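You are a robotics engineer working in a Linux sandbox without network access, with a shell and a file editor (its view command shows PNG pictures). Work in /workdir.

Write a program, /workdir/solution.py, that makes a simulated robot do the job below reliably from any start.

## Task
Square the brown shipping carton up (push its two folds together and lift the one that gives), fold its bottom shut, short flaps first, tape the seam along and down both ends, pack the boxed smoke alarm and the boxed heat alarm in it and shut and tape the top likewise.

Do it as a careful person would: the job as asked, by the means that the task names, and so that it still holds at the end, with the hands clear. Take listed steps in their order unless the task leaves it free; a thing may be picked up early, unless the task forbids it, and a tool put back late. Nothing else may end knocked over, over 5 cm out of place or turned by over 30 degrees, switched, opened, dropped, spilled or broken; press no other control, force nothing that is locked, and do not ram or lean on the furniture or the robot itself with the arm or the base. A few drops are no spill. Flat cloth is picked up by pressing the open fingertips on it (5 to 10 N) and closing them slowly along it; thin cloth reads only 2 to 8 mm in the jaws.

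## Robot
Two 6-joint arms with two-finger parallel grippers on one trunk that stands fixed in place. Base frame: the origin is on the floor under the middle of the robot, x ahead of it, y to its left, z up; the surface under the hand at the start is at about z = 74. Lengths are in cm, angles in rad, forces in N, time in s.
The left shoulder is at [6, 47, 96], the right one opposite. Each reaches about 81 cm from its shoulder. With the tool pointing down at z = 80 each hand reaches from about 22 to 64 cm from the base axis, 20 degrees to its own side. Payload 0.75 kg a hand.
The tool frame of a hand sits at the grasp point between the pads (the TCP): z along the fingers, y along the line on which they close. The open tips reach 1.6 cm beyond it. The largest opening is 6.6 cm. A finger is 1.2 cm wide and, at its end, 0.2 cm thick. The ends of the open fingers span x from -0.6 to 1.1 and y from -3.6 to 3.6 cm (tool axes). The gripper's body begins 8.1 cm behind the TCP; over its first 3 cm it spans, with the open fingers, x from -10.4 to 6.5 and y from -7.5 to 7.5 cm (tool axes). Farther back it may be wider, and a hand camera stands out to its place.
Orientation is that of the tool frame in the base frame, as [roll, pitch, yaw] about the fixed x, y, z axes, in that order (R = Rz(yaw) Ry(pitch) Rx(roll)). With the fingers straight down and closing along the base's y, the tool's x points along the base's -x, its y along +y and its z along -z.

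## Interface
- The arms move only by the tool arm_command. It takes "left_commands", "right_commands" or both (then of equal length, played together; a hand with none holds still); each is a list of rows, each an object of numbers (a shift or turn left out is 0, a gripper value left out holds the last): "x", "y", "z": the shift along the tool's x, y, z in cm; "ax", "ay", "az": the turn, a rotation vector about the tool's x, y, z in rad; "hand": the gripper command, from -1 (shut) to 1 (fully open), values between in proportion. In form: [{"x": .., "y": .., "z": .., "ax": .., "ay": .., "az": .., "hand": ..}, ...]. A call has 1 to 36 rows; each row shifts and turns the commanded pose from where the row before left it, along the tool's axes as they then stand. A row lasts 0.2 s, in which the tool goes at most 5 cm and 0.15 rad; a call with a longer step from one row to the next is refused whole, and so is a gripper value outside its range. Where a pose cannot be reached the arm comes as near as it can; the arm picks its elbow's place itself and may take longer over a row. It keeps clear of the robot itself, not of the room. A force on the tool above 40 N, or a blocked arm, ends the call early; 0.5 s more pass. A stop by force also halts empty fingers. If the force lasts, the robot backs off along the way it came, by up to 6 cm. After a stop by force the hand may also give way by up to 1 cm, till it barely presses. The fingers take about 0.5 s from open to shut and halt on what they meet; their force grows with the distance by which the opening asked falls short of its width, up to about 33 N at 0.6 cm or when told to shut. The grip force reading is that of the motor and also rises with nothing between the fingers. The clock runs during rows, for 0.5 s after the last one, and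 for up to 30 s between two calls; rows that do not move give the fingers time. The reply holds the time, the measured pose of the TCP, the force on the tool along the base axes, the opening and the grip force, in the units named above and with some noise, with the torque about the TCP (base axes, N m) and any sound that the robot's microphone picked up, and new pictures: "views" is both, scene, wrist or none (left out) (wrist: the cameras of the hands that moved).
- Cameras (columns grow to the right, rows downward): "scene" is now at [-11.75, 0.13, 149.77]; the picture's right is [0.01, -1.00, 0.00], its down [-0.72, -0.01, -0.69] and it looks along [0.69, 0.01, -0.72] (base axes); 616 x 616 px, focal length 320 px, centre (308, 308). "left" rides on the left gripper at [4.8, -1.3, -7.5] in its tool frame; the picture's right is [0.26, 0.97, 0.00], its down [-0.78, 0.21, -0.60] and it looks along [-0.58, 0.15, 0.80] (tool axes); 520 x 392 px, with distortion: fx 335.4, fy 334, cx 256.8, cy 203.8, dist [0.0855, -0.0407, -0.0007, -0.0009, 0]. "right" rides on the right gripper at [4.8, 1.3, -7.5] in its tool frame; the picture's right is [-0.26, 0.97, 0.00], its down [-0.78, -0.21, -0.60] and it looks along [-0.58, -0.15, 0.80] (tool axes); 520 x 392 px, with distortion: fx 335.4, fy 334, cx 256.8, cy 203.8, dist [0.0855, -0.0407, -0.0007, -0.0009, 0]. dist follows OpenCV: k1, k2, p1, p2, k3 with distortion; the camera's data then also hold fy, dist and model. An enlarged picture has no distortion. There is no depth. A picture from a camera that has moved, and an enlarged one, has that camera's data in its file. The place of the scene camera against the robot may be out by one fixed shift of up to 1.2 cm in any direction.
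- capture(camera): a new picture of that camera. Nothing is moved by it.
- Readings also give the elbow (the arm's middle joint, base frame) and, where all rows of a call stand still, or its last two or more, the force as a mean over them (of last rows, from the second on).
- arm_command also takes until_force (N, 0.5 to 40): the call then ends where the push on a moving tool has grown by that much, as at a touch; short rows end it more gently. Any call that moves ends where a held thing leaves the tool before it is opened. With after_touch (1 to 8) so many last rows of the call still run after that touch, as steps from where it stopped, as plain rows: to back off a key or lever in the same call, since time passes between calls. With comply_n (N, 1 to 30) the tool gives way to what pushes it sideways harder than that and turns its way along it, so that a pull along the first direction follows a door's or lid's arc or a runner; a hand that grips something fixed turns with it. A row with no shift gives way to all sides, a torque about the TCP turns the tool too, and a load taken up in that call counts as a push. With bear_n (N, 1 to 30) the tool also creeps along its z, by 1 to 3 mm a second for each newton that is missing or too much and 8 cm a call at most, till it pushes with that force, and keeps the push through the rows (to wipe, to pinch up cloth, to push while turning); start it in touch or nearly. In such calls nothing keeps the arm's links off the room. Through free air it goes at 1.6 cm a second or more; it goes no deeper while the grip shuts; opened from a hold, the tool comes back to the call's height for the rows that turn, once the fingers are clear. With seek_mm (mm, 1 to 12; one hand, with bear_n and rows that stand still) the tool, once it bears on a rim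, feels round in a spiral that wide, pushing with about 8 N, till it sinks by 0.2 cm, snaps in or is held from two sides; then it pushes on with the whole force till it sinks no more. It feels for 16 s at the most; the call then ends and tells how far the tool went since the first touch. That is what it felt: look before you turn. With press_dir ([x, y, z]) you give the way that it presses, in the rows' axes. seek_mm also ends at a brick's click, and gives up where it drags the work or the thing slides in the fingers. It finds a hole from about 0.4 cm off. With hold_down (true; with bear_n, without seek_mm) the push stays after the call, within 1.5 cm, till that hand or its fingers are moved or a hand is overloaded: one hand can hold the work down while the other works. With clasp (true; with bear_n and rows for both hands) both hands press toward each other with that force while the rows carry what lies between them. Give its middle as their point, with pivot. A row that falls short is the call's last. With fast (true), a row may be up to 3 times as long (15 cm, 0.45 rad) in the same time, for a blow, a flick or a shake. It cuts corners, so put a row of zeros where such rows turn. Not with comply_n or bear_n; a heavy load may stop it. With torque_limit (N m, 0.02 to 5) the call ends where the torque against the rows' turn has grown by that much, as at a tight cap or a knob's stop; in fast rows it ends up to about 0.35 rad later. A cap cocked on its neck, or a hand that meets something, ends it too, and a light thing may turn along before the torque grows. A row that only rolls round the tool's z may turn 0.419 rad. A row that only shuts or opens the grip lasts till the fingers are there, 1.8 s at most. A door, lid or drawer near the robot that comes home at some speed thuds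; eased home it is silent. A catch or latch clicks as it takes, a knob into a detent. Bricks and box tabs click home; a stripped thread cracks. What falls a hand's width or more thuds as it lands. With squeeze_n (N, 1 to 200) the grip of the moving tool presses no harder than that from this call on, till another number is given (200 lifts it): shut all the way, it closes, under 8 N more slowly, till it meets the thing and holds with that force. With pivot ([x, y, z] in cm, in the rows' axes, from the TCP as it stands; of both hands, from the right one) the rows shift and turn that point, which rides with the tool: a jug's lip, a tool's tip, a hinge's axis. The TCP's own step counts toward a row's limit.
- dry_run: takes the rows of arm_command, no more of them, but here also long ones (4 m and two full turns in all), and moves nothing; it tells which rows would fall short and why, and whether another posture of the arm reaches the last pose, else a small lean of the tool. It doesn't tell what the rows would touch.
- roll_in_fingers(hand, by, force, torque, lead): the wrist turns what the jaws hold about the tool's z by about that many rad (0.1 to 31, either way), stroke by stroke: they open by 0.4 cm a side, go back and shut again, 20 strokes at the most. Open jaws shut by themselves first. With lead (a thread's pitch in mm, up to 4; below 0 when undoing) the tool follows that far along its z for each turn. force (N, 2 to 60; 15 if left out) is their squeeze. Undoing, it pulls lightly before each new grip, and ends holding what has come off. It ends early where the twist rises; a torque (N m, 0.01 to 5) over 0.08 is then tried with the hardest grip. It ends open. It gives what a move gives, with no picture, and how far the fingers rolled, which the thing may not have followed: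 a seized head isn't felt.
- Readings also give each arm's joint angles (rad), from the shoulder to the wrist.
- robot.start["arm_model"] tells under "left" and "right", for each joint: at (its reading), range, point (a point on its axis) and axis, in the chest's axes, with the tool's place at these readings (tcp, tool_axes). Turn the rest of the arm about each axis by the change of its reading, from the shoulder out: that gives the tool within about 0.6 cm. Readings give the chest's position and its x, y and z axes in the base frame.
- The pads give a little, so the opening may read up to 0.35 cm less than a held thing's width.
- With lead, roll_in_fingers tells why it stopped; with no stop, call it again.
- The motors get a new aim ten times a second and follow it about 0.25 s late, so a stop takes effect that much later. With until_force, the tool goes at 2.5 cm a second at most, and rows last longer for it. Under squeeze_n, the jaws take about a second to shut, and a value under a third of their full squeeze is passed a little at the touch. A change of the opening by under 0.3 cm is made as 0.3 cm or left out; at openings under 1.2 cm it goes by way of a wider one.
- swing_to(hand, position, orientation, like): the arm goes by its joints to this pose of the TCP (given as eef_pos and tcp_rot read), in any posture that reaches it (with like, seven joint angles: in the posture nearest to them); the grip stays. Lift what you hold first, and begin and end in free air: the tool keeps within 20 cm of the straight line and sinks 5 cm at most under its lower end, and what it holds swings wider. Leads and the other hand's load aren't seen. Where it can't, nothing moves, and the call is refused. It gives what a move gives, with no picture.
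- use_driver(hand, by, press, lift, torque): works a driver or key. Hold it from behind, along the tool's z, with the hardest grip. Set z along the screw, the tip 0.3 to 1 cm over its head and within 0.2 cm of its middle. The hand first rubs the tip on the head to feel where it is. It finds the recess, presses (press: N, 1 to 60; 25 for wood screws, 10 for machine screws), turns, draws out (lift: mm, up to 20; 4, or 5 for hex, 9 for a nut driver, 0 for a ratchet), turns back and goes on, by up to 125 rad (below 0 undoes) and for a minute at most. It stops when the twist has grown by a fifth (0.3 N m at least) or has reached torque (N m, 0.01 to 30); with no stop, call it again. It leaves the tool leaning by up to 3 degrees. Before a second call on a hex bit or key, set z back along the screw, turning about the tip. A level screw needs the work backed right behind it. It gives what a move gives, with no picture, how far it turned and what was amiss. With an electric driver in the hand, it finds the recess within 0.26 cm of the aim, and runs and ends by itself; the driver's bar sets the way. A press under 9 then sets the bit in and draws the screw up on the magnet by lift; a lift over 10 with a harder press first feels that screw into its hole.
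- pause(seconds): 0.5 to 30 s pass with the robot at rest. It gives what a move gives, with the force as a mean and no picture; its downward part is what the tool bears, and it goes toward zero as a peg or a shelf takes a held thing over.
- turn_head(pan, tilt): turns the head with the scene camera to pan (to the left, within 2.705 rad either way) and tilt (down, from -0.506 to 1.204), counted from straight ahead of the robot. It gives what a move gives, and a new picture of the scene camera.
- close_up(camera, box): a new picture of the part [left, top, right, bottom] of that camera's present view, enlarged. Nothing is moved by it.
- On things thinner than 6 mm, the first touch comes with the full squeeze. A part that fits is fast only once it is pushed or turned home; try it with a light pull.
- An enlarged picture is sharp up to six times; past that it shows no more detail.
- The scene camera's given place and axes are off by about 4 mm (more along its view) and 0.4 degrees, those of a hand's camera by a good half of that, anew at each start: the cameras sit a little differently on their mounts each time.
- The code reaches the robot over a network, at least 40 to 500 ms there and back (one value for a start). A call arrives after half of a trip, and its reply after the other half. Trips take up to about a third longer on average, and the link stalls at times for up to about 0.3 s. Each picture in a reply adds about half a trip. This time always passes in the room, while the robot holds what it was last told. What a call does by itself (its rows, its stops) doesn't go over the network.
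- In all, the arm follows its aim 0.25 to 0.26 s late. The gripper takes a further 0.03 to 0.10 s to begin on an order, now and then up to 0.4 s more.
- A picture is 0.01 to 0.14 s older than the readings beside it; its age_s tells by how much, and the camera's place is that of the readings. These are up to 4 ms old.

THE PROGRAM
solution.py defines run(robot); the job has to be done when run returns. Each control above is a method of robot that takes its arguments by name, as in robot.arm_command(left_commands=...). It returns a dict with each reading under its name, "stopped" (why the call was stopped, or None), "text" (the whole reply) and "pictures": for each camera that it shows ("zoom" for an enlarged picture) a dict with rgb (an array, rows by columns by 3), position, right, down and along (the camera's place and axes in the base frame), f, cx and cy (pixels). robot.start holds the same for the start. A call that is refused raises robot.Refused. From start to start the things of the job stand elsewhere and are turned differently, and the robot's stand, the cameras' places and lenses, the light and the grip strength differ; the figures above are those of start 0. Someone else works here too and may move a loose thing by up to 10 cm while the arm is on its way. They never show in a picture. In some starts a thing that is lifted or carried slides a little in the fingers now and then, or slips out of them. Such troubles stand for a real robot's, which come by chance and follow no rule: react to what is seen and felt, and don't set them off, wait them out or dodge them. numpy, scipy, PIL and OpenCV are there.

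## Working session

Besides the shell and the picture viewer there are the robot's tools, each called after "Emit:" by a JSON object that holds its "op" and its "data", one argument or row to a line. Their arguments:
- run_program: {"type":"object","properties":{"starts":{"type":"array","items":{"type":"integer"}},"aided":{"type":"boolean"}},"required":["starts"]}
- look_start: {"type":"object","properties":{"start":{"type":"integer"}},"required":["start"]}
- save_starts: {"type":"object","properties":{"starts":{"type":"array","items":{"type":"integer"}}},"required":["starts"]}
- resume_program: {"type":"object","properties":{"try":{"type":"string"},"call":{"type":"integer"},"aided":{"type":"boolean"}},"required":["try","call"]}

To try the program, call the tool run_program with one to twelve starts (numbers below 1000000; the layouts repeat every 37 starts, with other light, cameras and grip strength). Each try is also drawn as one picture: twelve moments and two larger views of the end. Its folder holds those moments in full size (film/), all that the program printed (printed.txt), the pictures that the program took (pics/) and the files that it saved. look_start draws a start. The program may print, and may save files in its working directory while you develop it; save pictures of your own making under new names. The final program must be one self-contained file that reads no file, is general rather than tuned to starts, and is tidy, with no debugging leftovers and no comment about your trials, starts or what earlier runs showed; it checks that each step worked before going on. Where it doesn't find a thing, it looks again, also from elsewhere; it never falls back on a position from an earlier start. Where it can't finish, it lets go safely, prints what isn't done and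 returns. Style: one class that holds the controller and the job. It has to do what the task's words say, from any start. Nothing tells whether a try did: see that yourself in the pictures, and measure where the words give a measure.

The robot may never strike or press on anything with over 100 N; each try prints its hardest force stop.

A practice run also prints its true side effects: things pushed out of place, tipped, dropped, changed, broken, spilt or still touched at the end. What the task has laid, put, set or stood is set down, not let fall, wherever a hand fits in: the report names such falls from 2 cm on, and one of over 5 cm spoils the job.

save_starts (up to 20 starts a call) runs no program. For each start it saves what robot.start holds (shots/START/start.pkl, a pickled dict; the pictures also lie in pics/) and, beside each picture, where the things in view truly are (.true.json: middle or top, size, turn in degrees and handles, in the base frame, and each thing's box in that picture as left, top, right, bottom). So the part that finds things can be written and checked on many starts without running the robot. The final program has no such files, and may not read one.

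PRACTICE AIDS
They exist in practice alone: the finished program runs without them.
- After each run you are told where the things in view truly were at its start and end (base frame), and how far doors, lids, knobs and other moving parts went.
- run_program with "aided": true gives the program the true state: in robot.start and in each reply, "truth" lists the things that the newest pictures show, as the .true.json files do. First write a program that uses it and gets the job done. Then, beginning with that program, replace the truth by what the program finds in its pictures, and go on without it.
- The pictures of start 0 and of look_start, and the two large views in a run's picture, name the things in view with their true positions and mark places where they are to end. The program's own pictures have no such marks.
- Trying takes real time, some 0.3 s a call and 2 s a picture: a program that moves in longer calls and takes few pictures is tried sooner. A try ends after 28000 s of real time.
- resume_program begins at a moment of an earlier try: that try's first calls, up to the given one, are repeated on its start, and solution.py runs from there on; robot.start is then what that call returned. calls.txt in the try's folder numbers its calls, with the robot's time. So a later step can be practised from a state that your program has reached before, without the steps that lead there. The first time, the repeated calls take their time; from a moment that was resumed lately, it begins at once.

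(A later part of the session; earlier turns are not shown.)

```bash
cd /workdir && cat src/a_head.py src/b_things.py
```

```text
"""Erects a flat shipping carton, tapes its bottom, packs two boxed alarms and tapes its top.

Lengths are in cm, forces in N and angles in degrees, except for joint angles (rad).
A carton's frame has y along the seam, z up, and its origin in the middle of the
opening that faces up, level with the hinges of the short flaps.
"""
import re
from contextlib import suppress
from functools import cache, partial
from itertools import cycle, product, takewhile
from typing import NamedTuple, Optional

import cv2
import numpy as np
from numpy.lib.stride_tricks import sliding_window_view
from scipy.optimize import least_squares, minimize
from scipy.spatial.transform import Rotation

SIDE = {"left": 1, "right": -1}
OTHER = {"left": "right", "right": "left"}
UP = np.array([0.0, 0.0, 1.0])
DOWN = np.diag([-1.0, 1.0, -1.0])  # fingers down, closing along y


class Trouble(Exception):
    """A step of the job did not work."""


def vec(*values):
    return np.array(values, float)


def unit(v):
    return v / np.linalg.norm(v)


def turn(rotvec):
    return Rotation.from_rotvec(rotvec).as_matrix()


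def rotvec(rot):
    return Rotation.from_matrix(rot).as_rotvec()


def rx(angle):
    return turn([np.radians(angle), 0, 0])


def ry(angle):
    return turn([0, np.radians(angle), 0])


def rz(angle):
    return turn([0, 0, np.radians(angle)])


def sin(angle):
    return np.sin(np.radians(angle))


def cos(angle):
    return np.cos(np.radians(angle))


def wrap(angle, period=360):
    return (angle + period / 2) % period - period / 2


class Place(NamedTuple):
    """An upright frame."""
    origin: np.ndarray
    yaw: float

    @property
    def rot(self):
        return rz(self.yaw)

    def at(self, x, y, z):
        return self.origin + self.rot @ vec(x, y, z)

    def local(self, point):
        return (point - self.origin) @ self.rot

    def raised(self, height):
        return Place(self.origin + height * UP, self.yaw)

    def level(self, z):
        return self.raised(z - self.origin[2])

    def toward(self, other, share):
        return Place(self.origin + share * (other.origin - self.origin),
                     self.yaw + share * (other.yaw - self.yaw))

    def distance(self, other):
        return np.linalg.norm((other.origin - self.origin)[:2])


class Frame(NamedTuple):
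    """The frame of a thing that need not be upright."""
    origin: np.ndarray
    rot: np.ndarray

    @classmethod
    def held(cls, pose, grasp):
        """From the pose of the tool, and from its pose in the thing's frame."""
        rot = pose.rot @ grasp.rot.T
        return cls(pose.pos - rot @ grasp.pos, rot)

    def local(self, point):
        return (point - self.origin) @ self.rot


# ---------------------------------------------------------------------------- the arms

SHOULDER = {"left": vec(6, 47, 96), "right": vec(6, -47, 96)}
JOINT_SIGN = {"left": vec(-1, 1, 1, -1, 1, -1), "right": np.ones(6)}
JOINT_LOW = vec(-3.054, -1.815, 0.035, -3.054, 0.1, -3.054)  # the wrist bends one way only
JOINT_HIGH = vec(3.054, 1.221, 3.106, 3.054, 2.199, 3.054)
UPPER_ARM, FOREARM, HAND = vec(5.96, 0, 30), 30.0, 19.98
REACH = 59.5  # from shoulder to wrist; a straighter arm follows poorly
STIFFNESS = vec(74, 270, 280, 74, 160, 11)  # N m / rad
FRICTION = vec(2.8, 0.6, 7.1, 3.8, 4.5, 2.6) / 1000  # rad by which a moving joint trails
SHOULDER_FRICTION = 0.029  # more of it, per metre that the hand reaches out
SAG = 9.2  # weight of the hand that the controller does not make up for
OPEN = 6.6


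def forward(hand, q):
    """TCP position, tool axes and Jacobian (m, rad) at the joint angles q."""
    upper = turn([0, 0, q[0]]) @ turn([0, q[1], 0])
    lower = upper @ turn([0, q[2], 0])
    rolled = lower @ turn([0, 0, q[3]])
    rot = rolled @ turn([0, q[4], 0]) @ turn([0, 0, q[5]])
    elbow = SHOULDER[hand] + upper @ UPPER_ARM
    wrist = elbow + FOREARM * lower[:, 2]
    tcp = wrist + HAND * rot[:, 2]
    axes = np.array([UP, upper[:, 1], upper[:, 1], lower[:, 2], rolled[:, 1], rot[:, 2]])
    pivots = np.array([SHOULDER[hand]] * 2 + [elbow] + [wrist] * 3)
    return tcp, rot, np.vstack([np.cross(axes, tcp - pivots).T / 100, axes.T])


def inverse(hand, pos, rot):
    """Joint angles for a pose; out of reach, the arm is stretched toward it."""
    wrist = pos - HAND * rot[:, 2] - SHOULDER[hand]
    upper, offset = np.linalg.norm(UPPER_ARM), np.arctan2(UPPER_ARM[0], UPPER_ARM[2])
    bend = np.arccos(np.clip((wrist @ wrist - upper ** 2 - FOREARM ** 2) / (2 * upper * FOREARM), -1, 1))
    waist = np.arctan2(wrist[1], wrist[0])
    shoulder = (np.arctan2(np.hypot(*wrist[:2]), wrist[2]) - offset
                - np.arctan2(FOREARM * np.sin(bend), upper + FOREARM * np.cos(bend)))
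    rest = (turn([0, 0, waist]) @ turn([0, shoulder + bend + offset, 0])).T @ rot
    return vec(waist, shoulder, bend + offset, np.arctan2(rest[1, 2], rest[0, 2]),
               np.arccos(np.clip(rest[2, 2], -1, 1)), np.arctan2(rest[2, 1], -rest[2, 0]))


class Aim(NamedTuple):
    """A pose of the TCP, the opening, and the force and torque (N m) to exert there."""
    pos: np.ndarray
    rot: np.ndarray
    jaw: Optional[float] = None
    wrench: np.ndarray = np.zeros(6)

    @classmethod
    def touching(cls, point, rot, tip, jaw=None, force=(0, 0, 0)):
        """Puts the tool's point `tip` at `point` and pushes there with `force`."""
        lever = rot @ tip
        return cls(point - lever, rot, jaw, np.r_[force, np.cross(lever, force) / 100])

    def shifted(self, shift):
        return self._replace(pos=self.pos + shift)

    def slack(self):
        return self._replace(wrench=np.zeros(6))

    def toward(self, other, share):
        return Aim(self.pos + share * (other.pos - self.pos),
                   self.rot @ turn(share * rotvec(self.rot.T @ other.rot)), other.jaw,
                   self.wrench + share * (other.wrench - self.wrench))

    def steps_to(self, other, shift, angle):
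        """How many rows it takes to the other aim, with the push changing gently, too."""
        return max(1, int(np.ceil(max(np.linalg.norm(other.pos - self.pos) / shift,
                                      np.linalg.norm(rotvec(self.rot.T @ other.rot)) / angle,
                                      np.linalg.norm((other.wrench - self.wrench)[:3]) / 4))))


def offset_pose(hand, pose, offset):
    """Where the tool is if the joints stand that far from those of the pose."""
    return Aim(*forward(hand, inverse(hand, pose.pos, pose.rot) + offset)[:2])


def joint_margin(hand, aims):
    """How far (rad) the arm keeps from its limits and from being stretched along these aims."""
    q = np.array([inverse(hand, aim.pos, aim.rot) for aim in aims])
    if len(q) > 1 and np.abs(np.diff(q, axis=0)).max() > np.pi:
        return -1.0
    return min((q - JOINT_LOW).min(), (JOINT_HIGH - q).min(), q[:, 2].min() - 0.3)


def drawn_in(hand, aim):
    """The aim, moved level toward the shoulder as far as it takes to keep the arm bent."""
    wrist = aim.pos - HAND * aim.rot[:, 2] - SHOULDER[hand]
    share = np.sqrt(max(REACH ** 2 - wrist[2] ** 2, 0)) / np.hypot(*wrist[:2])
    return aim.shifted(min(share - 1, 0) * wrist * vec(1, 1, 0))


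@cache
def hand_outline(jaw):
    """Points on the outside of the gripper, in its tool frame."""
    points = []
    for share in np.linspace(0, 1, 5):
        half, thick, z = 0.6 + 2.3 * share, 0.2 + 2.5 * share, 1.6 - 6.2 * share
        points += [(x * half, y * (jaw / 2 + t), z) for x in (-1, 1) for y in (-1, 1) for t in (0, thick)]
    for xs, ys, zs in (((-2, 2), (-7.5, -4, 0, 4, 7.5), (-7.3, -9.8)), ((2, 6.3), (-2.5, 2.5), (-6.8, -9)),
                       ((-11.5, -8, -4), (-2.7, 2.7), (-9.7, -13.8)), ((-4, 3), (-3.5, 3.5), (-16, -23))):
        points += [(x, y, z) for x in xs for y in ys for z in zs]
    return np.array(points, float)


def outline_at(aim, jaw=OPEN):
    return aim.pos + hand_outline(jaw) @ aim.rot.T


def leaning(hand, lean, roll=0, forward_lean=0):
    """Tool axes that lean toward the hand's own side; at roll 0 they close along x, camera below."""
    side = SIDE[hand]
    return ry(forward_lean) @ rx(-side * lean) @ rz(-side * (90 + roll)) @ DOWN


HOME = {hand: Aim(vec(30, side * 40, 112), leaning(hand, 20, -60)) for hand, side in SIDE.items()}

# ---------------------------------------------------------------------------- the things

TABLE, DECK, DECK_EDGE = 74.0, 83.3, 18.3  # the deck is the plate that carries the arms
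DECK_BLOCK = Place(vec(DECK_EDGE - 25, 0, TABLE), 0), vec(50, 140, DECK - TABLE)
ARM_BLOCK = Place(SHOULDER["right"], 0).level(DECK), vec(15, 15, 20)  # the foot of the right arm
WRIST_ROOM = 21.2, -64.5  # a low right wrist is clear of the robot's body beyond this x, or beyond this y
BOARD = 0.35
LENGTH, WIDTH, HEIGHT, FLAP = 24.0, 17.0, 12.6, 8.6  # of the carton, inside
END, FLANK = LENGTH / 2 + BOARD, WIDTH / 2 + BOARD  # outer faces, from its middle
FLAT = LENGTH + WIDTH
TUBE = HEIGHT + 2 * FLAP - 0.2
AJAR = 11  # the angle to which the short walls spring back once the flat carton has been broken open
HINGES = {"bottom": TABLE + 20.85, "top": TABLE + 12.43}  # of the short flaps, with that end up
CLASPS = {"bottom": (TABLE + TUBE / 2, 0, OPEN), "top": (TABLE + 9.3, -90, 4.4)}  # z, pitch and opening of the hands
WORK, TAPING = Place(vec(37.5, -5, TABLE), 0), Place(vec(37.5, -14.5, TABLE), 49)  # where both arms get at it
BOX, BAND = vec(10.4, 5.2, 10.4), 2.2  # the narrow faces are coloured, and a band at the top of the broad ones
SLOTS = vec(-6, -3, DECK), vec(7, -3, DECK)  # where the boxes wait
TIPPING = (3.4, 2.6), (2.5, 6.5), (1.5, 9.7), (1.5, 8.5), (-1, 8.3)  # the way of the fingers that stand a fallen box up
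BOX_WEIGHT, GUN_WEIGHT = 1.7, 4.0
BOXES = {"smoke alarm": "red", "heat alarm": "blue"}

# The gun's frame: x from the handle to the roller, z along the roller; it travels toward -y.
GUN_MIDDLE, GUN_ROLLER = vec(0, 0, 2.9), vec(14.3, -5.15, 2.95)
ROLLER, TAIL = 1.05, -4.7  # its radius, and its height at the ends of a strip
HANDLE = 2.2  # as the jaws read it
HANDLE_DIP = 0.7  # by which its end lies lower when the gun is upside down
GUN_TIP, GUN_SPAN = 15.3, 28.3  # its x, and its distance from where the end of the handle is gripped
GUN_BODY = vec(19, 12.6, 6)  # all but its handle
GUN_GIVE = 0.2  # cm by which the roller yields to each newton, unseen by the joints
GUN_DRIFT = 0.018  # cm by which it strays sideways for each centimetre along the seam
GUN_GRASP = Aim(vec(-4.2, -1.69, 2.7), ry(-45) @ DOWN @ rz(180))
GUN_LANE = Place(vec(42, -43, TABLE), 22)  # free table beside the carton, where the gun can do no harm if it falls
GUN_SAG = 8  # by which it turns in the pads, until its handle lies against the palm

TIP = vec(0, 0, 1.6)
UPPER_CORNER, LOWER_CORNER = vec(-0.6, 0, 1.6), vec(0.6, 0, 1.6)  # of a leaning hand's tips


def clearance(points, place, size):
    """Distance of points from a cuboid that stands on `place`."""
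    outside = np.abs(place.local(points) - size[2] / 2 * UP) - size / 2
    return (np.linalg.norm(np.maximum(outside, 0), axis=1) + np.minimum(outside.max(axis=1), 0)).min()
```

```bash
cd /workdir && cat src/b_vision.py src/d_see.py
```

```text
# ---------------------------------------------------------------------------- seeing
# A shape is a function of the camera's place in the thing's own frame. It gives, for each
# colour, the convex solids of that colour as sets of points.

def cuboid(xs, ys, zs):
    return np.array(list(product(xs, ys, zs)), float)


SHUT_FINGERS = np.vstack([cuboid((-0.35, 0.35), (-0.1, 0.1), [1.6]), cuboid((-1.5, 1.5), (-1.35, 1.35), [-1.5])])

BOX_SPOTS = np.vstack([cuboid(range(-14, 18, 2), range(-24, 24, 2), [DECK]),
                       cuboid(range(20, 72, 2), range(-44, 42, 2), [TABLE])])
GUN_SPOTS = cuboid(range(20, 72, 2), range(-80, -20, 2), [TABLE])

HAND_VIEW = [0, 0, 520, 392]  # all of a hand camera's picture
SEEN_TIP = vec(0, 0, 1.25)  # where a picture shows them to end
CAMERA_PLAY = vec(0.8, 0.8, 0.8, 0.006, 0.006, 0.006)  # how far the camera may be off (cm, rad) ...
JOINT_PLAY = np.radians([0.5, 0.3, 0.4, 2, 2, 2])  # ... and the joints
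# Where the fingertips are shown: x, distance to either side, z, lean and forward lean.
POSTURES = ((28, 30, 102, 0, 10), (26, 14, 94, 0, 25), (34, 12, 96, 0, 15), (36, 6, 92, 45, -5),
            (38, 8, 94, 50, -15), (26, 6, 98, 60, 20), (26, 26, 102, 60, 25), (38, 28, 92, 40, 35),
            (36, 30, 94, 35, -20), (26, 30, 102, 25, -10))


def box_shape(colour, band):
    x, y, z = BOX / vec(2, 2, 1)

    def shape(eye):
        sides = [cuboid([end], (-y, y), (0, z)) for end in (-x, x) if eye[0] / end > 1]
        return {colour: [cuboid((-x, x), (-y, y), (z - band, z))] + sides}
    return shape


def fallen_box_shape(colour):
    """A box on one of its broad faces, its top toward y."""
    x, z, y = BOX / vec(2, 1, 2)

    def shape(eye):
        sides = [cuboid([end], (-y, y), (0, z)) for end in (-x, x) if eye[0] / end > 1]
        sides += [cuboid((-x, x), [end], (0, z)) for end in (-y, y) if eye[1] / end > 1]
        return {colour: [cuboid((-x, x), (y - BAND, y), [z])] + sides, "white": [cuboid((-x, x), (-y, y - BAND), [z])]}
    return shape


def cylinder(x, y, radius, zs):
    return np.array([(x + radius * cos(a), y + radius * sin(a), z) for z in zs for a in range(0, 360, 15)])


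def gun_shape(eye):
    handle = np.array([(x, -1.69 + 1.2 * cos(a), 2.9 + 1.8 * sin(a))
                       for x in (-15.35, -2.2) for a in range(0, 360, 30)])
    roll, roller = cylinder(3.8, 0.92, 5.35, (0.55, 5.35)), cylinder(*GUN_ROLLER[:2], 1.1, (0.55, 5.35))
    if abs(unit(eye)[2]) < 0.3:  # edge on
        return {"handle": [handle], "tape": [np.vstack([roll, roller])]}
    return {"handle": [handle], "roll": [roll]}


def flipped_gun_shape(eye):
    """The gun upside down, with its side plate over the roll."""
    shape = {colour: [solid * vec(1, -1, -1) + 2 * GUN_MIDDLE for solid in solids]
             for colour, solids in gun_shape(UP).items()}
    return {**shape, "plate": [np.array([(14, 5, 5.7), (6.2, -2.4, 5.7), (-3.5, -1.8, 5.7), (-3.5, 3.6, 5.7)])]}


def standing_gun_shape(rot, height):
    """The gun on the rim of its roll and the end of its handle; it is turned by `rot`, its middle that high."""
    solids = {**gun_shape(UP), "tape": [cylinder(*GUN_ROLLER[:2], 1.1, (0.55, 5.35))]}
    shape = {colour: [(solid - GUN_MIDDLE) @ rot.T + height * UP] for colour, (solid,) in solids.items()}
    return lambda eye: shape


STANDING_GUNS = standing_gun_shape(ry(-20.4) @ rx(-90), 4.9), standing_gun_shape(ry(-6.4) @ rx(90), 4.6)


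def tube_shape(eye, angle):
    """The carton lying on a long wall, its short walls at that angle; flat, it has its middle at the origin."""
    angle = np.clip(angle, 0, 135)
    wall, out = WIDTH * vec(cos(angle), sin(angle)), BOARD * vec(-sin(angle), cos(angle))
    left, right, lift = vec(0, BOARD), vec(LENGTH, BOARD), vec(0, BOARD)
    section = [left - lift, right - lift, right - out, right + wall - out,
               right + wall + lift, left + wall + lift, left + wall + out, left + out]
    return {"card": [np.array([(x, FLAT / 2 - across, z) for across, z in section for x in (-TUBE / 2, TUBE / 2)])]}


def carton_shape(eye, bend, hinges):
    """The standing carton, its upper long flaps bent inward by that angle."""
    bend = np.clip(bend, -25, 90)
    rim = FLANK - FLAP * sin(bend)
    return {"card": [np.vstack([cuboid((-FLANK, FLANK), (-END, END), (TABLE - hinges, 1.2 * BOARD)),
                                cuboid((-rim, rim), (BOARD - END, END - BOARD), [BOARD + FLAP * cos(bend)])])]}


def tints(rgb):
    """Brightness, redness and yellowness of each pixel; shadows change only the first."""
    red, green, blue = cv2.split(np.log(cv2.GaussianBlur(rgb.astype(np.float32), (0, 0), 0.9) + 4))
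    return np.dstack([np.maximum(red, blue), red - green, green - blue])


class View:
    """A picture from a camera whose place and axes are put right by `correction`."""

    def __init__(self, picture, correction, table_tint=np.zeros(3)):
        self.picture, self.tint = picture, tints(picture["rgb"]) - table_tint.astype(np.float32)
        self.correct(correction)
        light, red, yellow = cv2.split(self.tint)
        grey = np.clip(-5 * (red + yellow + 0.1), 0, 1) * (red > -0.35)
        doubt = 1 - grey * np.clip(0.1 - light, 0.6, 0.9)  # grey may be the robot, in front of the thing
        deck = self.mask([cuboid((0, DECK_EDGE), (-70, 70), [DECK])], 0, light.shape[::-1])
        glare = np.where(yellow < -0.12, np.interp(light, [-1.2, -0.3, 0.2], [-1, 0, 0.2]), -1)

        def evidence(excess):
            excess = np.clip(excess, -1, 1)
            return np.where(excess < 0, excess * doubt, excess)

        is_red, is_tape = (red - 0.6 * yellow - 0.3) / 0.15, np.minimum(yellow - 0.22, red - 0.15) / 0.06
        is_card = np.minimum((red + 0.6 * yellow - 0.06) / 0.03, -is_red)
        self.evidence = {"card": np.where(deck, -0.1, evidence(is_card)),
                         "red": np.maximum(evidence(is_red), glare),
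                         "blue": np.maximum(evidence((-red - 0.3) / 0.1), glare),
                         "white": np.minimum(2 * grey - 1, np.clip(5 * (light + 0.6), -1, 1)),
                         "plate": np.minimum(2 * grey - 1, np.clip(5 * (light + 0.95), -1, 1)),
                         "handle": evidence(is_red),
                         "tape": evidence(is_tape),
                         "roll": evidence(np.maximum(is_red, is_tape)),
                         "dark": np.clip(np.minimum(-5 * (light + 0.95), 8 * (red + 0.4)), -1, 1)}

    def correct(self, correction):
        self.position = self.picture["position"] + correction[:3]
        self.axes = turn(correction[3:]) @ np.array([self.picture[axis] for axis in ("right", "down", "along")])

    def pixels(self, points):
        seen = (points - self.position) @ self.axes.T
        return self.picture["f"] * seen[..., :2] / seen[..., 2:] + vec(self.picture["cx"], self.picture["cy"])

    def scale(self, point):
        """Pixels to the centimetre at that point."""
        return self.picture["f"] / ((point - self.position) @ self.axes[2])

    def sample(self, layer, points):
        columns, rows = np.clip(self.pixels(points), 0, vec(*layer.shape[1::-1]) - 1).astype(int).T
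        return layer[rows, columns]

    def mask(self, solids, corner, size):
        mask = np.zeros(size[::-1], np.uint8)
        for solid in solids:
            pixels = np.clip(self.pixels(solid) - corner - 0.5, -1e4, 1e4)
            outline = cv2.convexHull(np.round(16 * pixels).astype(np.int32))
            cv2.fillConvexPoly(mask, outline, 1, shift=4)
        return mask

    def cover(self, shape, place, *form):
        """The evidence within a shape's outline, roughly in square centimetres and as a share of it."""
        total, area, rot = 0.0, 1.0, place.rot
        parts = {colour: [place.origin + solid @ rot.T for solid in solids]
                 for colour, solids in shape(place.local(self.position), *form).items()}
        for colour, solids in parts.items():
            layer, pixels = self.evidence[colour], self.pixels(np.vstack(solids))
            low = np.clip(pixels.min(axis=0).astype(int) - 1, 0, np.array(layer.shape[::-1]) - 1)
            high = np.clip(pixels.max(axis=0).astype(int) + 2, low + 1, layer.shape[::-1])
            mask = self.mask(solids, low, high - low)
            if "plate" in parts and colour != "plate":  # it hides what lies under it
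                mask &= 1 - self.mask(parts["plate"], low, high - low)
            total += float((layer[low[1]:high[1], low[0]:high[0]] * mask).sum())
            area += cv2.countNonZero(mask)
        return total * ((self.position[2] - TABLE) / self.picture["f"]) ** 2, total / area

    def climb(self, shape, posed, count):
        """The values near zero at which `posed` puts the shape over the most evidence."""
        values = np.zeros(count)
        for size in (2, -0.6, 0.3):
            simplex = values + size * np.eye(count + 1, count, -1)
            values = minimize(lambda values: -self.cover(shape, *posed(values))[0], values, method="Nelder-Mead",
                              options={"initial_simplex": simplex, "xatol": 0.03, "fatol": 0.3}).x
        return values

    def fit(self, shape, guess, *form):
        """The best place near the guess and the best form, and their share of evidence."""
        def posed(values):
            return (Place(guess.at(*values[:2], 0), guess.yaw + 4 * values[2]), *(form + 4 * values[3:]))

        best = posed(self.climb(shape, posed, 3 + len(form)))
        return (*best, self.cover(shape, *best)[1])

    def fit_grasp(self, shape, pose, grasp):
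        """How a thing sits between pads that close along its y, and the share of evidence."""
        def slid(values):
            return Aim(grasp.pos + vec(values[0], 0, values[1]), ry(3 * values[2]) @ grasp.rot)

        best = slid(self.climb(shape, lambda values: [Frame.held(pose, slid(values))], 3))
        return best, self.cover(shape, Frame.held(pose, best))[1]

    def search(self, shape, spots, yaws, forms):
        """The likeliest place and form of a shape whose first solid is over one of the spots."""
        guesses = []
        for form in forms:
            colour, solids = next(iter(shape(UP, *form).items()))
            middle = solids[0].mean(axis=0)
            layer = cv2.dilate(self.evidence[colour], np.ones((5, 5)))
            guesses += [(Place(spot - rz(yaw) @ (middle * vec(1, 1, 0)), yaw), *form) for yaw in yaws
                        for spot in spots[self.sample(layer, spots + middle[2] * UP) > 0.5]]
        guesses = sorted(guesses, key=lambda guess: -self.cover(shape, *guess)[0])[:5]
        fits = [self.fit(shape, *guess)[:-1] for guess in guesses]
        return max(fits, key=lambda fit: self.cover(shape, *fit)[0], default=None)

    def fingertips(self, pose):
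        """The pixel at which the tips of a hand's shut fingers are seen, and how clearly."""
        tip = pose.pos + pose.rot @ TIP
        radius, reach = (int(size * self.scale(tip)) for size in (1.6, 3.5))
        corner = self.pixels(tip).astype(int) - radius
        disc = cv2.circle(np.zeros((2 * radius + 1,) * 2, np.float32), (radius, radius), radius, 1, -1)
        fingers = self.mask([pose.pos + SHUT_FINGERS @ pose.rot.T], corner, disc.shape)
        template = disc * (fingers - fingers[disc > 0].mean()).astype(np.float32)
        window = cv2.getRectSubPix(self.evidence["dark"], (2 * (radius + reach) + 1,) * 2,
                                   tuple(map(float, corner + radius)))
        _, match, _, found = cv2.minMaxLoc(cv2.matchTemplate(window, template, cv2.TM_CCORR))
        return self.pixels(tip) + found - reach, match / np.abs(template).sum()

    # ------------------------------------------------------------------------ looking

    def look(self, centre=None, size=0):
        """The scene, or so many centimetres all round a point of it."""
        if centre is None or self.overview is None:
            picture = self.robot.capture(camera="scene")["pictures"]["scene"]
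            self.overview = View(picture, self.correction, self.table_tint)
        if centre is None:
            return self.overview
        limit = vec(*self.overview.tint.shape[1::-1])
        half = min(size * self.overview.scale(centre), limit.min() / 2)
        middle = np.clip(self.overview.pixels(centre), half, limit - half)
        box = np.r_[middle - half, middle + half].astype(int).tolist()
        return View(self.robot.close_up(camera="scene", box=box)["pictures"]["zoom"], self.correction, self.table_tint)

    def look_at(self, shape, place, *form):
        points = np.vstack(sum(shape(UP, *form).values(), []))
        low, high = points.min(axis=0), points.max(axis=0)
        return self.look(place.at(*(low + high) / 2), np.linalg.norm(high - low) / 2 + 7)

    def look_from(self, hand):
        """What the camera of a hand at rest shows."""
        picture = self.robot.close_up(camera=hand, box=HAND_VIEW)["pictures"]["zoom"]
        read, pose = self.reading(hand), self.measured(hand)
        rot = pose.rot @ read.rot.T
        placed = {axis: rot @ picture[axis] for axis in ("right", "down", "along")}
        placed["position"] = pose.pos + rot @ (picture["position"] - read.pos)
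        return View({**picture, **placed}, np.zeros(6), self.table_tint)

    def face(self, pan=0.0, tilt=1.1):
        self.reply = self.robot.turn_head(pan=pan, tilt=tilt)
        self.overview = View(self.reply["pictures"]["scene"], self.correction, self.table_tint)

    def edge_on(self, hand, point, lean, forward_lean):
        """Shut fingertips at that point, turned so that the scene camera sees their sharp outline."""
        along = leaning(hand, lean, 0, forward_lean)[:, 2]
        closing = unit(np.cross(along, point - self.overview.position))
        return Aim.touching(point, np.column_stack([np.cross(closing, along), closing, along]), TIP, 0)

    def sight_fingertips(self):
        """Shows the fingertips to the scene camera in many postures; gives the clear sightings."""
        sightings = []
        for x, spread, z, *leans in POSTURES:
            middle = vec(x, -8, z)
            self.travel(**{hand: self.edge_on(hand, middle + vec(0, side * spread, 0), *leans)
                           for hand, side in SIDE.items()})
            view = self.look(middle, spread + 8)
            for hand in SIDE:
                pixel, match = view.fingertips(self.reading(hand))
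                self.note("tip", hand, self.tool_point(hand, TIP), (pixel - view.pixels(self.tool_point(hand, TIP))) / view.scale(middle), match)
                if match > 0.75:
                    sightings.append((hand, self.reading(hand), view, pixel))
        self.go_home(*SIDE)
        return sightings

    def calibrate(self):
        """Learns the table's colour, how the camera sits and how far the joints stand from what they read."""
        self.face()
        tint = self.overview.sample(self.overview.tint, cuboid(range(28, 54), range(-70, 10), [TABLE]))
        tint = tint[tint[:, 2] > 0.6 * np.percentile(tint[:, 2], 60)]
        self.table_tint = np.median(tint[tint[:, 1] < np.percentile(tint[:, 1], 20) + 0.03], axis=0)

        def misses(values):
            self.correction = values[:6] * CAMERA_PLAY
            self.offset = dict(zip(SIDE, values[6:].reshape(2, 6) * JOINT_PLAY))
            for hand, reading, view, pixel in sightings:
                view.correct(self.correction)
                pose = offset_pose(hand, reading, self.offset[hand])
                tip = pose.pos + pose.rot @ SEEN_TIP
                yield (view.pixels(tip) - pixel) / view.scale(tip)

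        def errors(values):
            spreads = np.ravel(list(misses(values))) / 0.12
            return np.r_[spreads / (1 + spreads ** 2 / 4) ** 0.25, values]

        sightings = []
        for _ in range(3):
            self.offset = {hand: np.zeros(6) for hand in SIDE}
            sightings += self.sight_fingertips()
            for limit in (1.0, 0.5, 0.5):
                values = least_squares(errors, np.zeros(18)).x
                sightings = [seen for seen, miss in zip(sightings, list(misses(values))) if np.hypot(*miss) < limit]
            self.note("calibrated", len(sightings), self.correction * np.repeat([1, 57.3], 3), *[57.3 * o for o in self.offset.values()], np.std(list(misses(values))))
            if all(sum(seen[0] == hand for seen in sightings) >= 7 for hand in SIDE):
                self.overview = None
                return
        raise Trouble("the fingertips were not seen clearly")

    def find(self, name, shape, spots, yaws, forms=((),), guess=None):
        """Looks for a thing where it is expected, then all over, then with the head turned; gives place and form."""
        for gaze in ((), (), (0.35, 0.95), (-0.45, 0.95)):
            if gaze:
                self.face(*gaze)
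            guess = guess or self.look().search(shape, spots, yaws, forms)
            *found, share = self.look_at(shape, *guess).fit(shape, *guess) if guess else [0]
            if gaze:
                self.face()
            self.note("seen", name, *found[:1], share, *found[1:])
            if share > 0.3 and found[0].distance(guess[0]) < 5:
                self.seen[name] = (lambda eye: shape(eye, *found[1:])), found[0]
                return found
            guess = None
        raise Trouble(f"the {name} was not found")

    def confirm(self, name):
        """Checks that a thing is where it was found, as far as the hands next to it let that be seen."""
        shape, place = self.seen[name]
        view = self.look_at(shape, place)
        best = view.fit(shape, place)[0]
        (area, share), (best_area, _) = view.cover(shape, place), view.cover(shape, best)
        self.note("still", place, best, area, best_area, share)
        leeway = 1.2 if name == "carton" else 0.5
        if share < 0.05 or best_area > min(1.1 * area + 1.5, area + 18) and best.distance(place) > leeway:
            raise Trouble(f"the {name} has been moved")

    def find_box(self, name):
        return self.find(name, box_shape(BOXES[name], self.bands[name]), BOX_SPOTS, range(0, 180, 30))[0]

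    def find_fallen(self, name):
        """The place of a box or the gun if it looks more as if it had fallen over than as it should."""
        def best(shape):
            guess = self.look().search(shape, spots, range(0, 360, 30), [()])
            return (shape, *self.look_at(shape, *guess).fit(shape, *guess)) if guess else (shape, None, 0)

        if name not in self.astray:
            return None
        if name in BOXES:
            usual, spots = box_shape(BOXES[name], self.bands[name]), BOX_SPOTS
            shapes = [fallen_box_shape(BOXES[name])]
        else:
            usual, spots, shapes = gun_shape, GUN_SPOTS, [flipped_gun_shape, *STANDING_GUNS]
        shape, place, share = max(map(best, shapes), key=lambda found: found[2])
        self.note("fallen", name, shapes.index(shape), place, share, best(usual)[2], loud=True)
        if share < max(best(usual)[2] + 0.1, 0.2):
            return None
        self.seen[name] = shape, place
        return place

    def find_gun(self):
        return self.find("tape gun", gun_shape, GUN_SPOTS, range(-180, 180, 20))[0]

    def find_tube(self, guess=None):
        """The place of the lying carton, and the angle of its short walls."""
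        spots = cuboid(range(24, 60, 4), range(-44, 24, 4), [TABLE])
        tube, angle = self.find("carton", tube_shape, spots, range(-45, 46, 15), [[2], [25], [55], [88]], guess)
        return tube, np.clip(angle, 0, 135)

    def find_carton(self, end, is_open=False):
        """Notes where the carton stands with that end up; gives how far its upper long flaps are bent in."""
        spots = cuboid(range(22, 60, 3), range(-36, 20, 3), [HINGES[end]])
        shape, bend = partial(carton_shape, hinges=HINGES[end]), 0 if is_open else 62
        place = self.carton.level(HINGES[end])
        yaws = place.yaw + np.arange(-45, 46, 15)
        self.carton, bend = self.find("carton", shape, spots, yaws, [[bend]], (place, bend))
        return bend
```

```bash
cd /workdir && cat src/c_motion.py
```

```text
class CartonPacker:
    """The controller of both arms, and the job."""

    def __init__(self, robot):
        self.robot = robot
        self.reply = robot.start
        self.aim, self.commanded, self.loaded, self.heading, self.trim = {}, {}, {}, {}, {}
        self.jaw = {hand: None for hand in SIDE}
        self.adrift = set()  # the hands whose command is known only roughly, since a stop
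        self.correction = np.zeros(6)  # of the scene camera: a shift and a turn
        self.offset = {hand: np.zeros(6) for hand in SIDE}  # of the joints, from what they read
        self.table_tint = np.zeros(3)
        self.overview = None
        self.gripping, self.put_back = None, None  # the hand that has a box or the gun, and how to be rid of it
        self.seen = {}  # the shape and place of each thing when it was last found
        self.carton = None
        self.unpacked = list(BOXES)
        self.astray = set()  # the things that were reached for and not set down
        self.bands = dict.fromkeys(BOXES, BAND)  # none shows at the top of a box that stands on a side
        self.gun_home, self.gun_grasp = None, GUN_GRASP
        self.rises = cycle((0.78, 0.68, 0.86, 0.6))  # heights at which to try the right fold
        self.heard = []
        self.gaps = {"bottom": 0.4, "top": -0.1}  # how far off the seam the long flaps gape
        self.endings = cycle(((TAIL, 8), (TAIL - 0.7, 8), (TAIL - 0.7, 5.5)))  # height and push on the far wall
        self.ending = next(self.endings)
        self.taped = set()  # the ends that have had a whole strip
        for hand in SIDE:
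            self.restart_from(hand, self.reading(hand))

    # ------------------------------------------------------------------------ motion

    def reading(self, hand):
        rot = Rotation.from_euler("xyz", self.reply[hand + "_tcp_rot"]).as_matrix()
        return Aim(np.array(self.reply[hand + "_eef_pos"], float), rot)

    def measured(self, hand):
        return offset_pose(hand, self.reading(hand), self.offset[hand])

    def tool_point(self, hand, tip):
        pose = self.measured(hand)
        return pose.pos + pose.rot @ tip

    def miss(self, hand):
        """How far the hand reads off its aim."""
        return self.measured(hand).pos - self.aim[hand].pos

    def opening(self, hand):
        return self.reply[hand + "_gripper_width"]

    def restart_from(self, hand, pose):
        self.commanded[hand], self.aim[hand] = pose, offset_pose(hand, pose, self.offset[hand])
        self.loaded[hand] = inverse(hand, pose.pos, pose.rot) + self.offset[hand]
        self.heading[hand], self.trim[hand] = np.zeros(6), np.zeros(6)

    def command_for(self, hand, aim):
        """The pose to command so that the soft, sticky joints come to rest at the aim."""
        q = inverse(hand, aim.pos, aim.rot)
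        pos, rot, jacobian = forward(hand, q)
        if np.linalg.norm(pos - aim.pos) > 1.5:
            raise Trouble(f"the {hand} hand cannot reach {aim.pos.round()}")
        lever = jacobian.T @ np.r_[UP, np.cross(-0.1 * rot[:, 2], UP)]
        loaded = q + (jacobian.T @ aim.wrench + SAG * lever) / STIFFNESS
        self.heading[hand] = np.clip(self.heading[hand] + (loaded - self.loaded[hand]) / 0.002, -1, 1)
        self.loaded[hand] = loaded
        friction = FRICTION + SHOULDER_FRICTION * abs(lever[1]) * np.eye(6)[1]
        q = loaded + friction * self.heading[hand] + self.trim[hand] - self.offset[hand]
        low = JOINT_LOW + vec(0, 0, 0.22, 0, -0.1, 0)
        return Aim(*forward(hand, np.clip(q, low + 0.01, JOINT_HIGH - 0.01))[:2], aim.jaw)

    def play(self, steps):
        """Runs one row per aim; `steps` has a list of equal length for each moving hand."""
        hands = list(steps)
        poses, sources = [[self.commanded[hand] for hand in hands]], []
        for index, aims in enumerate(zip(*steps.values())):
            before, after = poses[-1], [self.command_for(hand, aim) for hand, aim in zip(hands, aims)]
            parts = max(a.steps_to(b, 4.9, 0.145) for a, b in zip(before, after))
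            poses += [[a.toward(b, (i + 1) / parts) for a, b in zip(before, after)] for i in range(parts)]
            sources += [index] * parts
        for first in range(0, len(sources), 36):
            chunk = poses[first:first + 37]
            self.reply = self.robot.arm_command(**{
                hand + "_commands": [self.row(hand, a[i], b[i]) for a, b in zip(chunk, chunk[1:])]
                for i, hand in enumerate(hands)})
            self.heard += re.findall("rip|snap", "".join(re.findall("heard:.*", self.reply["text"])))
            if self.reply["stopped"] or "out of reach" in self.reply["text"]:
                row = re.search(r"row (\d+)", self.reply["stopped"] or "")
                done = sources[min(first + int(row.group(1)), len(sources) - 1)] if row else 0
                rest = {hand: aims[done:] for hand, aims in steps.items()}
                return self.after_stop(rest)
            self.commanded.update(zip(hands, chunk[-1]))
        self.aim.update({hand: aims[-1] for hand, aims in steps.items()})

    def after_stop(self, rest):
        """Goes on if the jaws merely lost touch with something that they were pushing."""
        reason, aims = self.reply["stopped"], dict(self.aim)
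        for hand in SIDE if reason else rest:
            self.restart_from(hand, self.reading(hand))
            self.adrift.add(hand)
            self.jaw[hand] = None
        if not reason or "left the tool" not in reason:
            raise Trouble(reason or "a pose was out of reach")
        if self.gripping and f"({self.gripping} hand)" in reason:
            self.gripping = None
            raise Trouble("a thing slipped out of the fingers")
        count = len(next(iter(rest.values())))
        self.play({hand: rest.get(hand, [aims[hand]] * count) for hand in SIDE})

    def row(self, hand, before, after):
        values = np.r_[(after.pos - before.pos) @ before.rot, rotvec(before.rot.T @ after.rot)]
        row = dict(zip(("x", "y", "z", "ax", "ay", "az"), values.tolist()))
        if after.jaw is not None and after.jaw != self.jaw[hand]:
            self.jaw[hand] = after.jaw
            row["hand"] = 2 * after.jaw / OPEN - 1
        return row

    def move(self, speed=3.0, **ways):
        """Takes hands in straight lines, side by side, through an aim or a list of aims each."""
        ways = {hand: [self.aim[hand]] + (way if isinstance(way, list) else [way]) for hand, way in ways.items()}
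        steps = {hand: [] for hand in ways}
        for leg in range(1, min(map(len, ways.values()))):
            count = max(way[leg - 1].steps_to(way[leg], speed, 0.04 + 0.03 * speed) for way in ways.values())
            for hand, way in ways.items():
                steps[hand] += [way[leg - 1].toward(way[leg], (i + 1) / count) for i in range(count)]
        self.play(steps)

    def move_both(self, pairs, speed=3.0):
        self.move(speed, **{hand: [pair[hand] for pair in pairs] for hand in pairs[0]})

    def travel(self, **goals):
        """Takes hands by their joints to far poses, never lower than the line from start to goal."""
        ends = {hand: [inverse(hand, aim.pos, aim.rot) for aim in (self.aim[hand], goal)]
                for hand, goal in goals.items()}
        count = 2 + int(max((np.abs(b - a) * vec(15, 13, 11, 8, 8, 7.5)).max() for a, b in ends.values()))
        outline, shares, steps = hand_outline(OPEN), np.linspace(0, 1, count + 1), {}
        for hand, (start, end) in ends.items():
            poses = [forward(hand, start + share * (end - start))[:2] for share in shares]
            lows = np.array([pos[2] + (outline @ rot[2]).min() for pos, rot in poses])
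            lifts = np.maximum(lows[0] + shares * (lows[-1] - lows[0]) - lows, 0)
            steps[hand] = [self.aim[hand].toward(goals[hand], share)._replace(pos=pos + lift * UP, rot=rot)
                           for share, (pos, rot), lift in zip(shares, poses, lifts)][1:]
        self.play(steps)

    def settle(self, *hands, limit=1.7):
        """Trims the commands until hands in free air read what they are aimed at."""
        self.check_arrival(*hands, limit=limit)
        for _ in range(3):
            off = [hand for hand in hands if np.linalg.norm(self.miss(hand)) > 0.15]
            if not off:
                return
            for hand in off:
                aim, pose = self.aim[hand], self.measured(hand)
                error = inverse(hand, aim.pos, aim.rot) - inverse(hand, pose.pos, pose.rot)
                self.trim[hand] = np.clip(self.trim[hand] + 0.8 * error, -0.04, 0.04)
                self.heading[hand] = np.where(np.abs(error) > 0.0015, np.sign(error), self.heading[hand])
            self.play({hand: [self.aim[hand]] for hand in off})

    def check_arrival(self, *hands, limit=1.7):
        for hand in hands:
            self.note("q arrival", np.linalg.norm(self.miss(hand)), self.miss(hand))
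            if np.linalg.norm(self.miss(hand)) > limit:
                raise Trouble(f"the {hand} hand ran into something")

    def felt(self, hand):
        """The force on the hand beyond the one it is aimed to exert, judged by how its joints are bent."""
        aim, pose = self.aim[hand], self.measured(hand)
        q = inverse(hand, pose.pos, pose.rot)
        bent = q - inverse(hand, aim.pos, aim.rot)
        return np.linalg.lstsq(forward(hand, q)[2][:3].T / STIFFNESS[:, None], bent, rcond=None)[0]

    def touch_down(self, *hands):
        """Lowers hands until both their motors and their lag tell of a touch, and aims them at where they rest."""
        def rests(hand):
            force = self.reply[hand + "_force"][2]
            lags = self.felt(hand)[2] > 5 or self.miss(hand)[2] > 0.45
            return force > friction.setdefault(hand, force) + 2.5 and lags

        free, friction = hands, {}
        for _ in range(18):
            self.move(0.11, **{hand: self.aim[hand].shifted(-0.2 * UP) for hand in free})
            self.note("q down", *[np.r_[self.tool_point(hand, TIP)[2], self.miss(hand)[2], self.felt(hand)[2], self.reply[hand + "_force"][2]] for hand in hands])
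            free = [hand for hand in free if not rests(hand)]
            if not free:
                self.aim.update({hand: self.aim[hand].shifted(self.miss(hand)[2] * UP) for hand in hands})
                return
        raise Trouble("a hand found nothing to rest on")

    def grip(self, hand, width, put_back):
        self.play({hand: [self.aim[hand]._replace(jaw=0)] * 3})
        if abs(self.opening(hand) - width) > 0.6:
            raise Trouble(f"the {hand} hand missed what it was to take")
        self.gripping, self.put_back = hand, put_back

    def release(self, hand, jaw=OPEN):
        self.gripping = None
        self.play({hand: [self.aim[hand]._replace(jaw=jaw)] * 3})

    def lift(self, height, *hands):
        """Takes the push off and then raises hands straight up from where they are."""
        relaxed = {hand: self.aim[hand].slack()._replace(pos=self.measured(hand).pos) for hand in hands}
        self.move(2.0, **{hand: [aim, aim.shifted(height * UP)] for hand, aim in relaxed.items()})

    @staticmethod
    def hovering(hand, place, spot, rot, height):
        """The margin of the joints with the fingertips on a spot of a thing, and that high over it."""
        aim = Aim.touching(place.at(*spot), place.rot @ rot, LOWER_CORNER)
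        return joint_margin(hand, [aim, aim.shifted(height * UP)])

    def drag(self, name, start, goal, contacts, hover):
        """Slides a thing under open fingertips; `contacts` has each hand's point and axes in the thing's frame."""
        def pressing(place, heights, press=0.0):
            aims = {}
            for (hand, (spot, rot)), height in zip(contacts.items(), np.broadcast_to(heights, len(contacts))):
                pull = 0.4 * unit(goal.at(*spot) - start.at(*spot) + 0.01)
                aims[hand] = Aim.touching(place.at(*spot) + height * UP, place.rot @ rot, LOWER_CORNER, OPEN,
                                          press * (pull - UP))
            return aims

        self.travel(**{hand: drawn_in(hand, aim) for hand, aim in pressing(start, 14).items()})
        self.move(**pressing(start, hover))
        self.settle(*contacts)
        self.confirm(name)
        self.move(0.5, **pressing(start, 0.6))
        self.touch_down(*contacts)
        levels = [min(self.aim[hand].pos[2] - aim.pos[2], 0.1) for hand, aim in pressing(start, 0).items()]
        self.move_both([pressing(start.toward(goal, share), levels, 9) for share in np.linspace(0, 1, 5)], 1.2)
        self.lift(16, *contacts)
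        self.go_home(*contacts)

    def clasp(self, name, clasping, way, squeeze):
        """Carries a thing between both hands; `clasping` gives their aims for a stage of the way, a gap and a push."""
        def raised(stage, gap, height):
            return {hand: aim.shifted(height * UP) for hand, aim in clasping(stage, gap).items()}

        first, last = way[0], way[-1]
        self.travel(**raised(first, 5, 16))
        self.move(**raised(first, 4.5, 10))
        self.confirm(name)
        self.move(2.0, **clasping(first, 3))
        self.settle(*SIDE)
        self.confirm(name)
        self.move_both([clasping(first)] + [clasping(stage, 0, squeeze) for stage in way], 1.2)
        self.note("clasped")
        self.move_both([clasping(last), clasping(last, 3)], 1.0)
        self.move(**raised(last, 6, 16))
        self.go_home(*SIDE)

    def swing(self, hand, pose):
        """Takes a hand in free air to a pose by the robot's own means, after which its command is known exactly."""
        joints = np.insert(inverse(hand, pose.pos, pose.rot) * JOINT_SIGN[hand], 2, 0)
        try:
            self.reply = self.robot.swing_to(hand=hand, position=pose.pos.tolist(), like=joints.tolist(),
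                                             orientation=Rotation.from_matrix(pose.rot).as_euler("xyz").tolist())
        except self.robot.Refused as refusal:
            raise Trouble(f"the {hand} arm found no way") from refusal
        self.restart_from(hand, pose)
        self.adrift.discard(hand)

    def regain_commands(self):
        """Both hands have to be in free air."""
        for hand in sorted(self.adrift):
            with suppress(Trouble):
                self.swing(hand, self.commanded[hand])

    def go_home(self, *hands):
        for hand in hands:
            self.trim[hand] = np.zeros(6)
        self.travel(**{hand: HOME[hand] for hand in hands})

    def rise(self, hand, pose, level):
        """Takes a hand up from a pose to that level, or as far as its arm reaches."""
        way = [drawn_in(hand, pose.shifted(height * UP)) for height in np.arange(0, max(level - pose.pos[2], 5), 2)]
        with suppress(Trouble):
            self.move(2.5, **{hand: way[:1] + list(takewhile(lambda aim: joint_margin(hand, [aim]) > -0.05, way))})

    def retreat(self, hand):
        """Lets go of whatever a hand touches and takes it out of the way."""
        self.trim[hand] = np.zeros(6)
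        eased = self.measured(hand).shifted(0.3 * UP)
        opened = eased._replace(jaw=min(self.opening(hand) + 2.5, OPEN))
        backed = opened.shifted(-3 * opened.rot[:, 2])
        for aims in ([eased, eased, opened, opened], [backed]):
            with suppress(Trouble):
                self.move(2.0, **{hand: aims})
        self.rise(hand, backed, 110)
        try:
            self.go_home(hand)
        except Trouble:
            self.swing(hand, HOME[hand])

    def clear_hands(self):
        """Puts back what is held and takes both hands out of the way."""
        holder = self.gripping
        if holder and self.opening(holder) > 1:
            self.rise(holder, self.measured(holder), 118)
            self.retreat(OTHER[holder])
            self.regain_commands()
            with suppress(Trouble):
                self.put_back()
        self.gripping = None
        for hand in SIDE:
            if np.linalg.norm(self.measured(hand).pos - HOME[hand].pos) > 3:
                self.retreat(hand)

    def persist(self, action, *args, tries=4):
        """Does something that begins by looking, and begins it again if it goes wrong."""
        for tries_left in reversed(range(tries)):
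            self.regain_commands()
            try:
                return action(*args)
            except Trouble as trouble:
                self.note("retry", action.__name__, trouble, loud=True)
                if not tries_left:
                    raise
                self.clear_hands()
```

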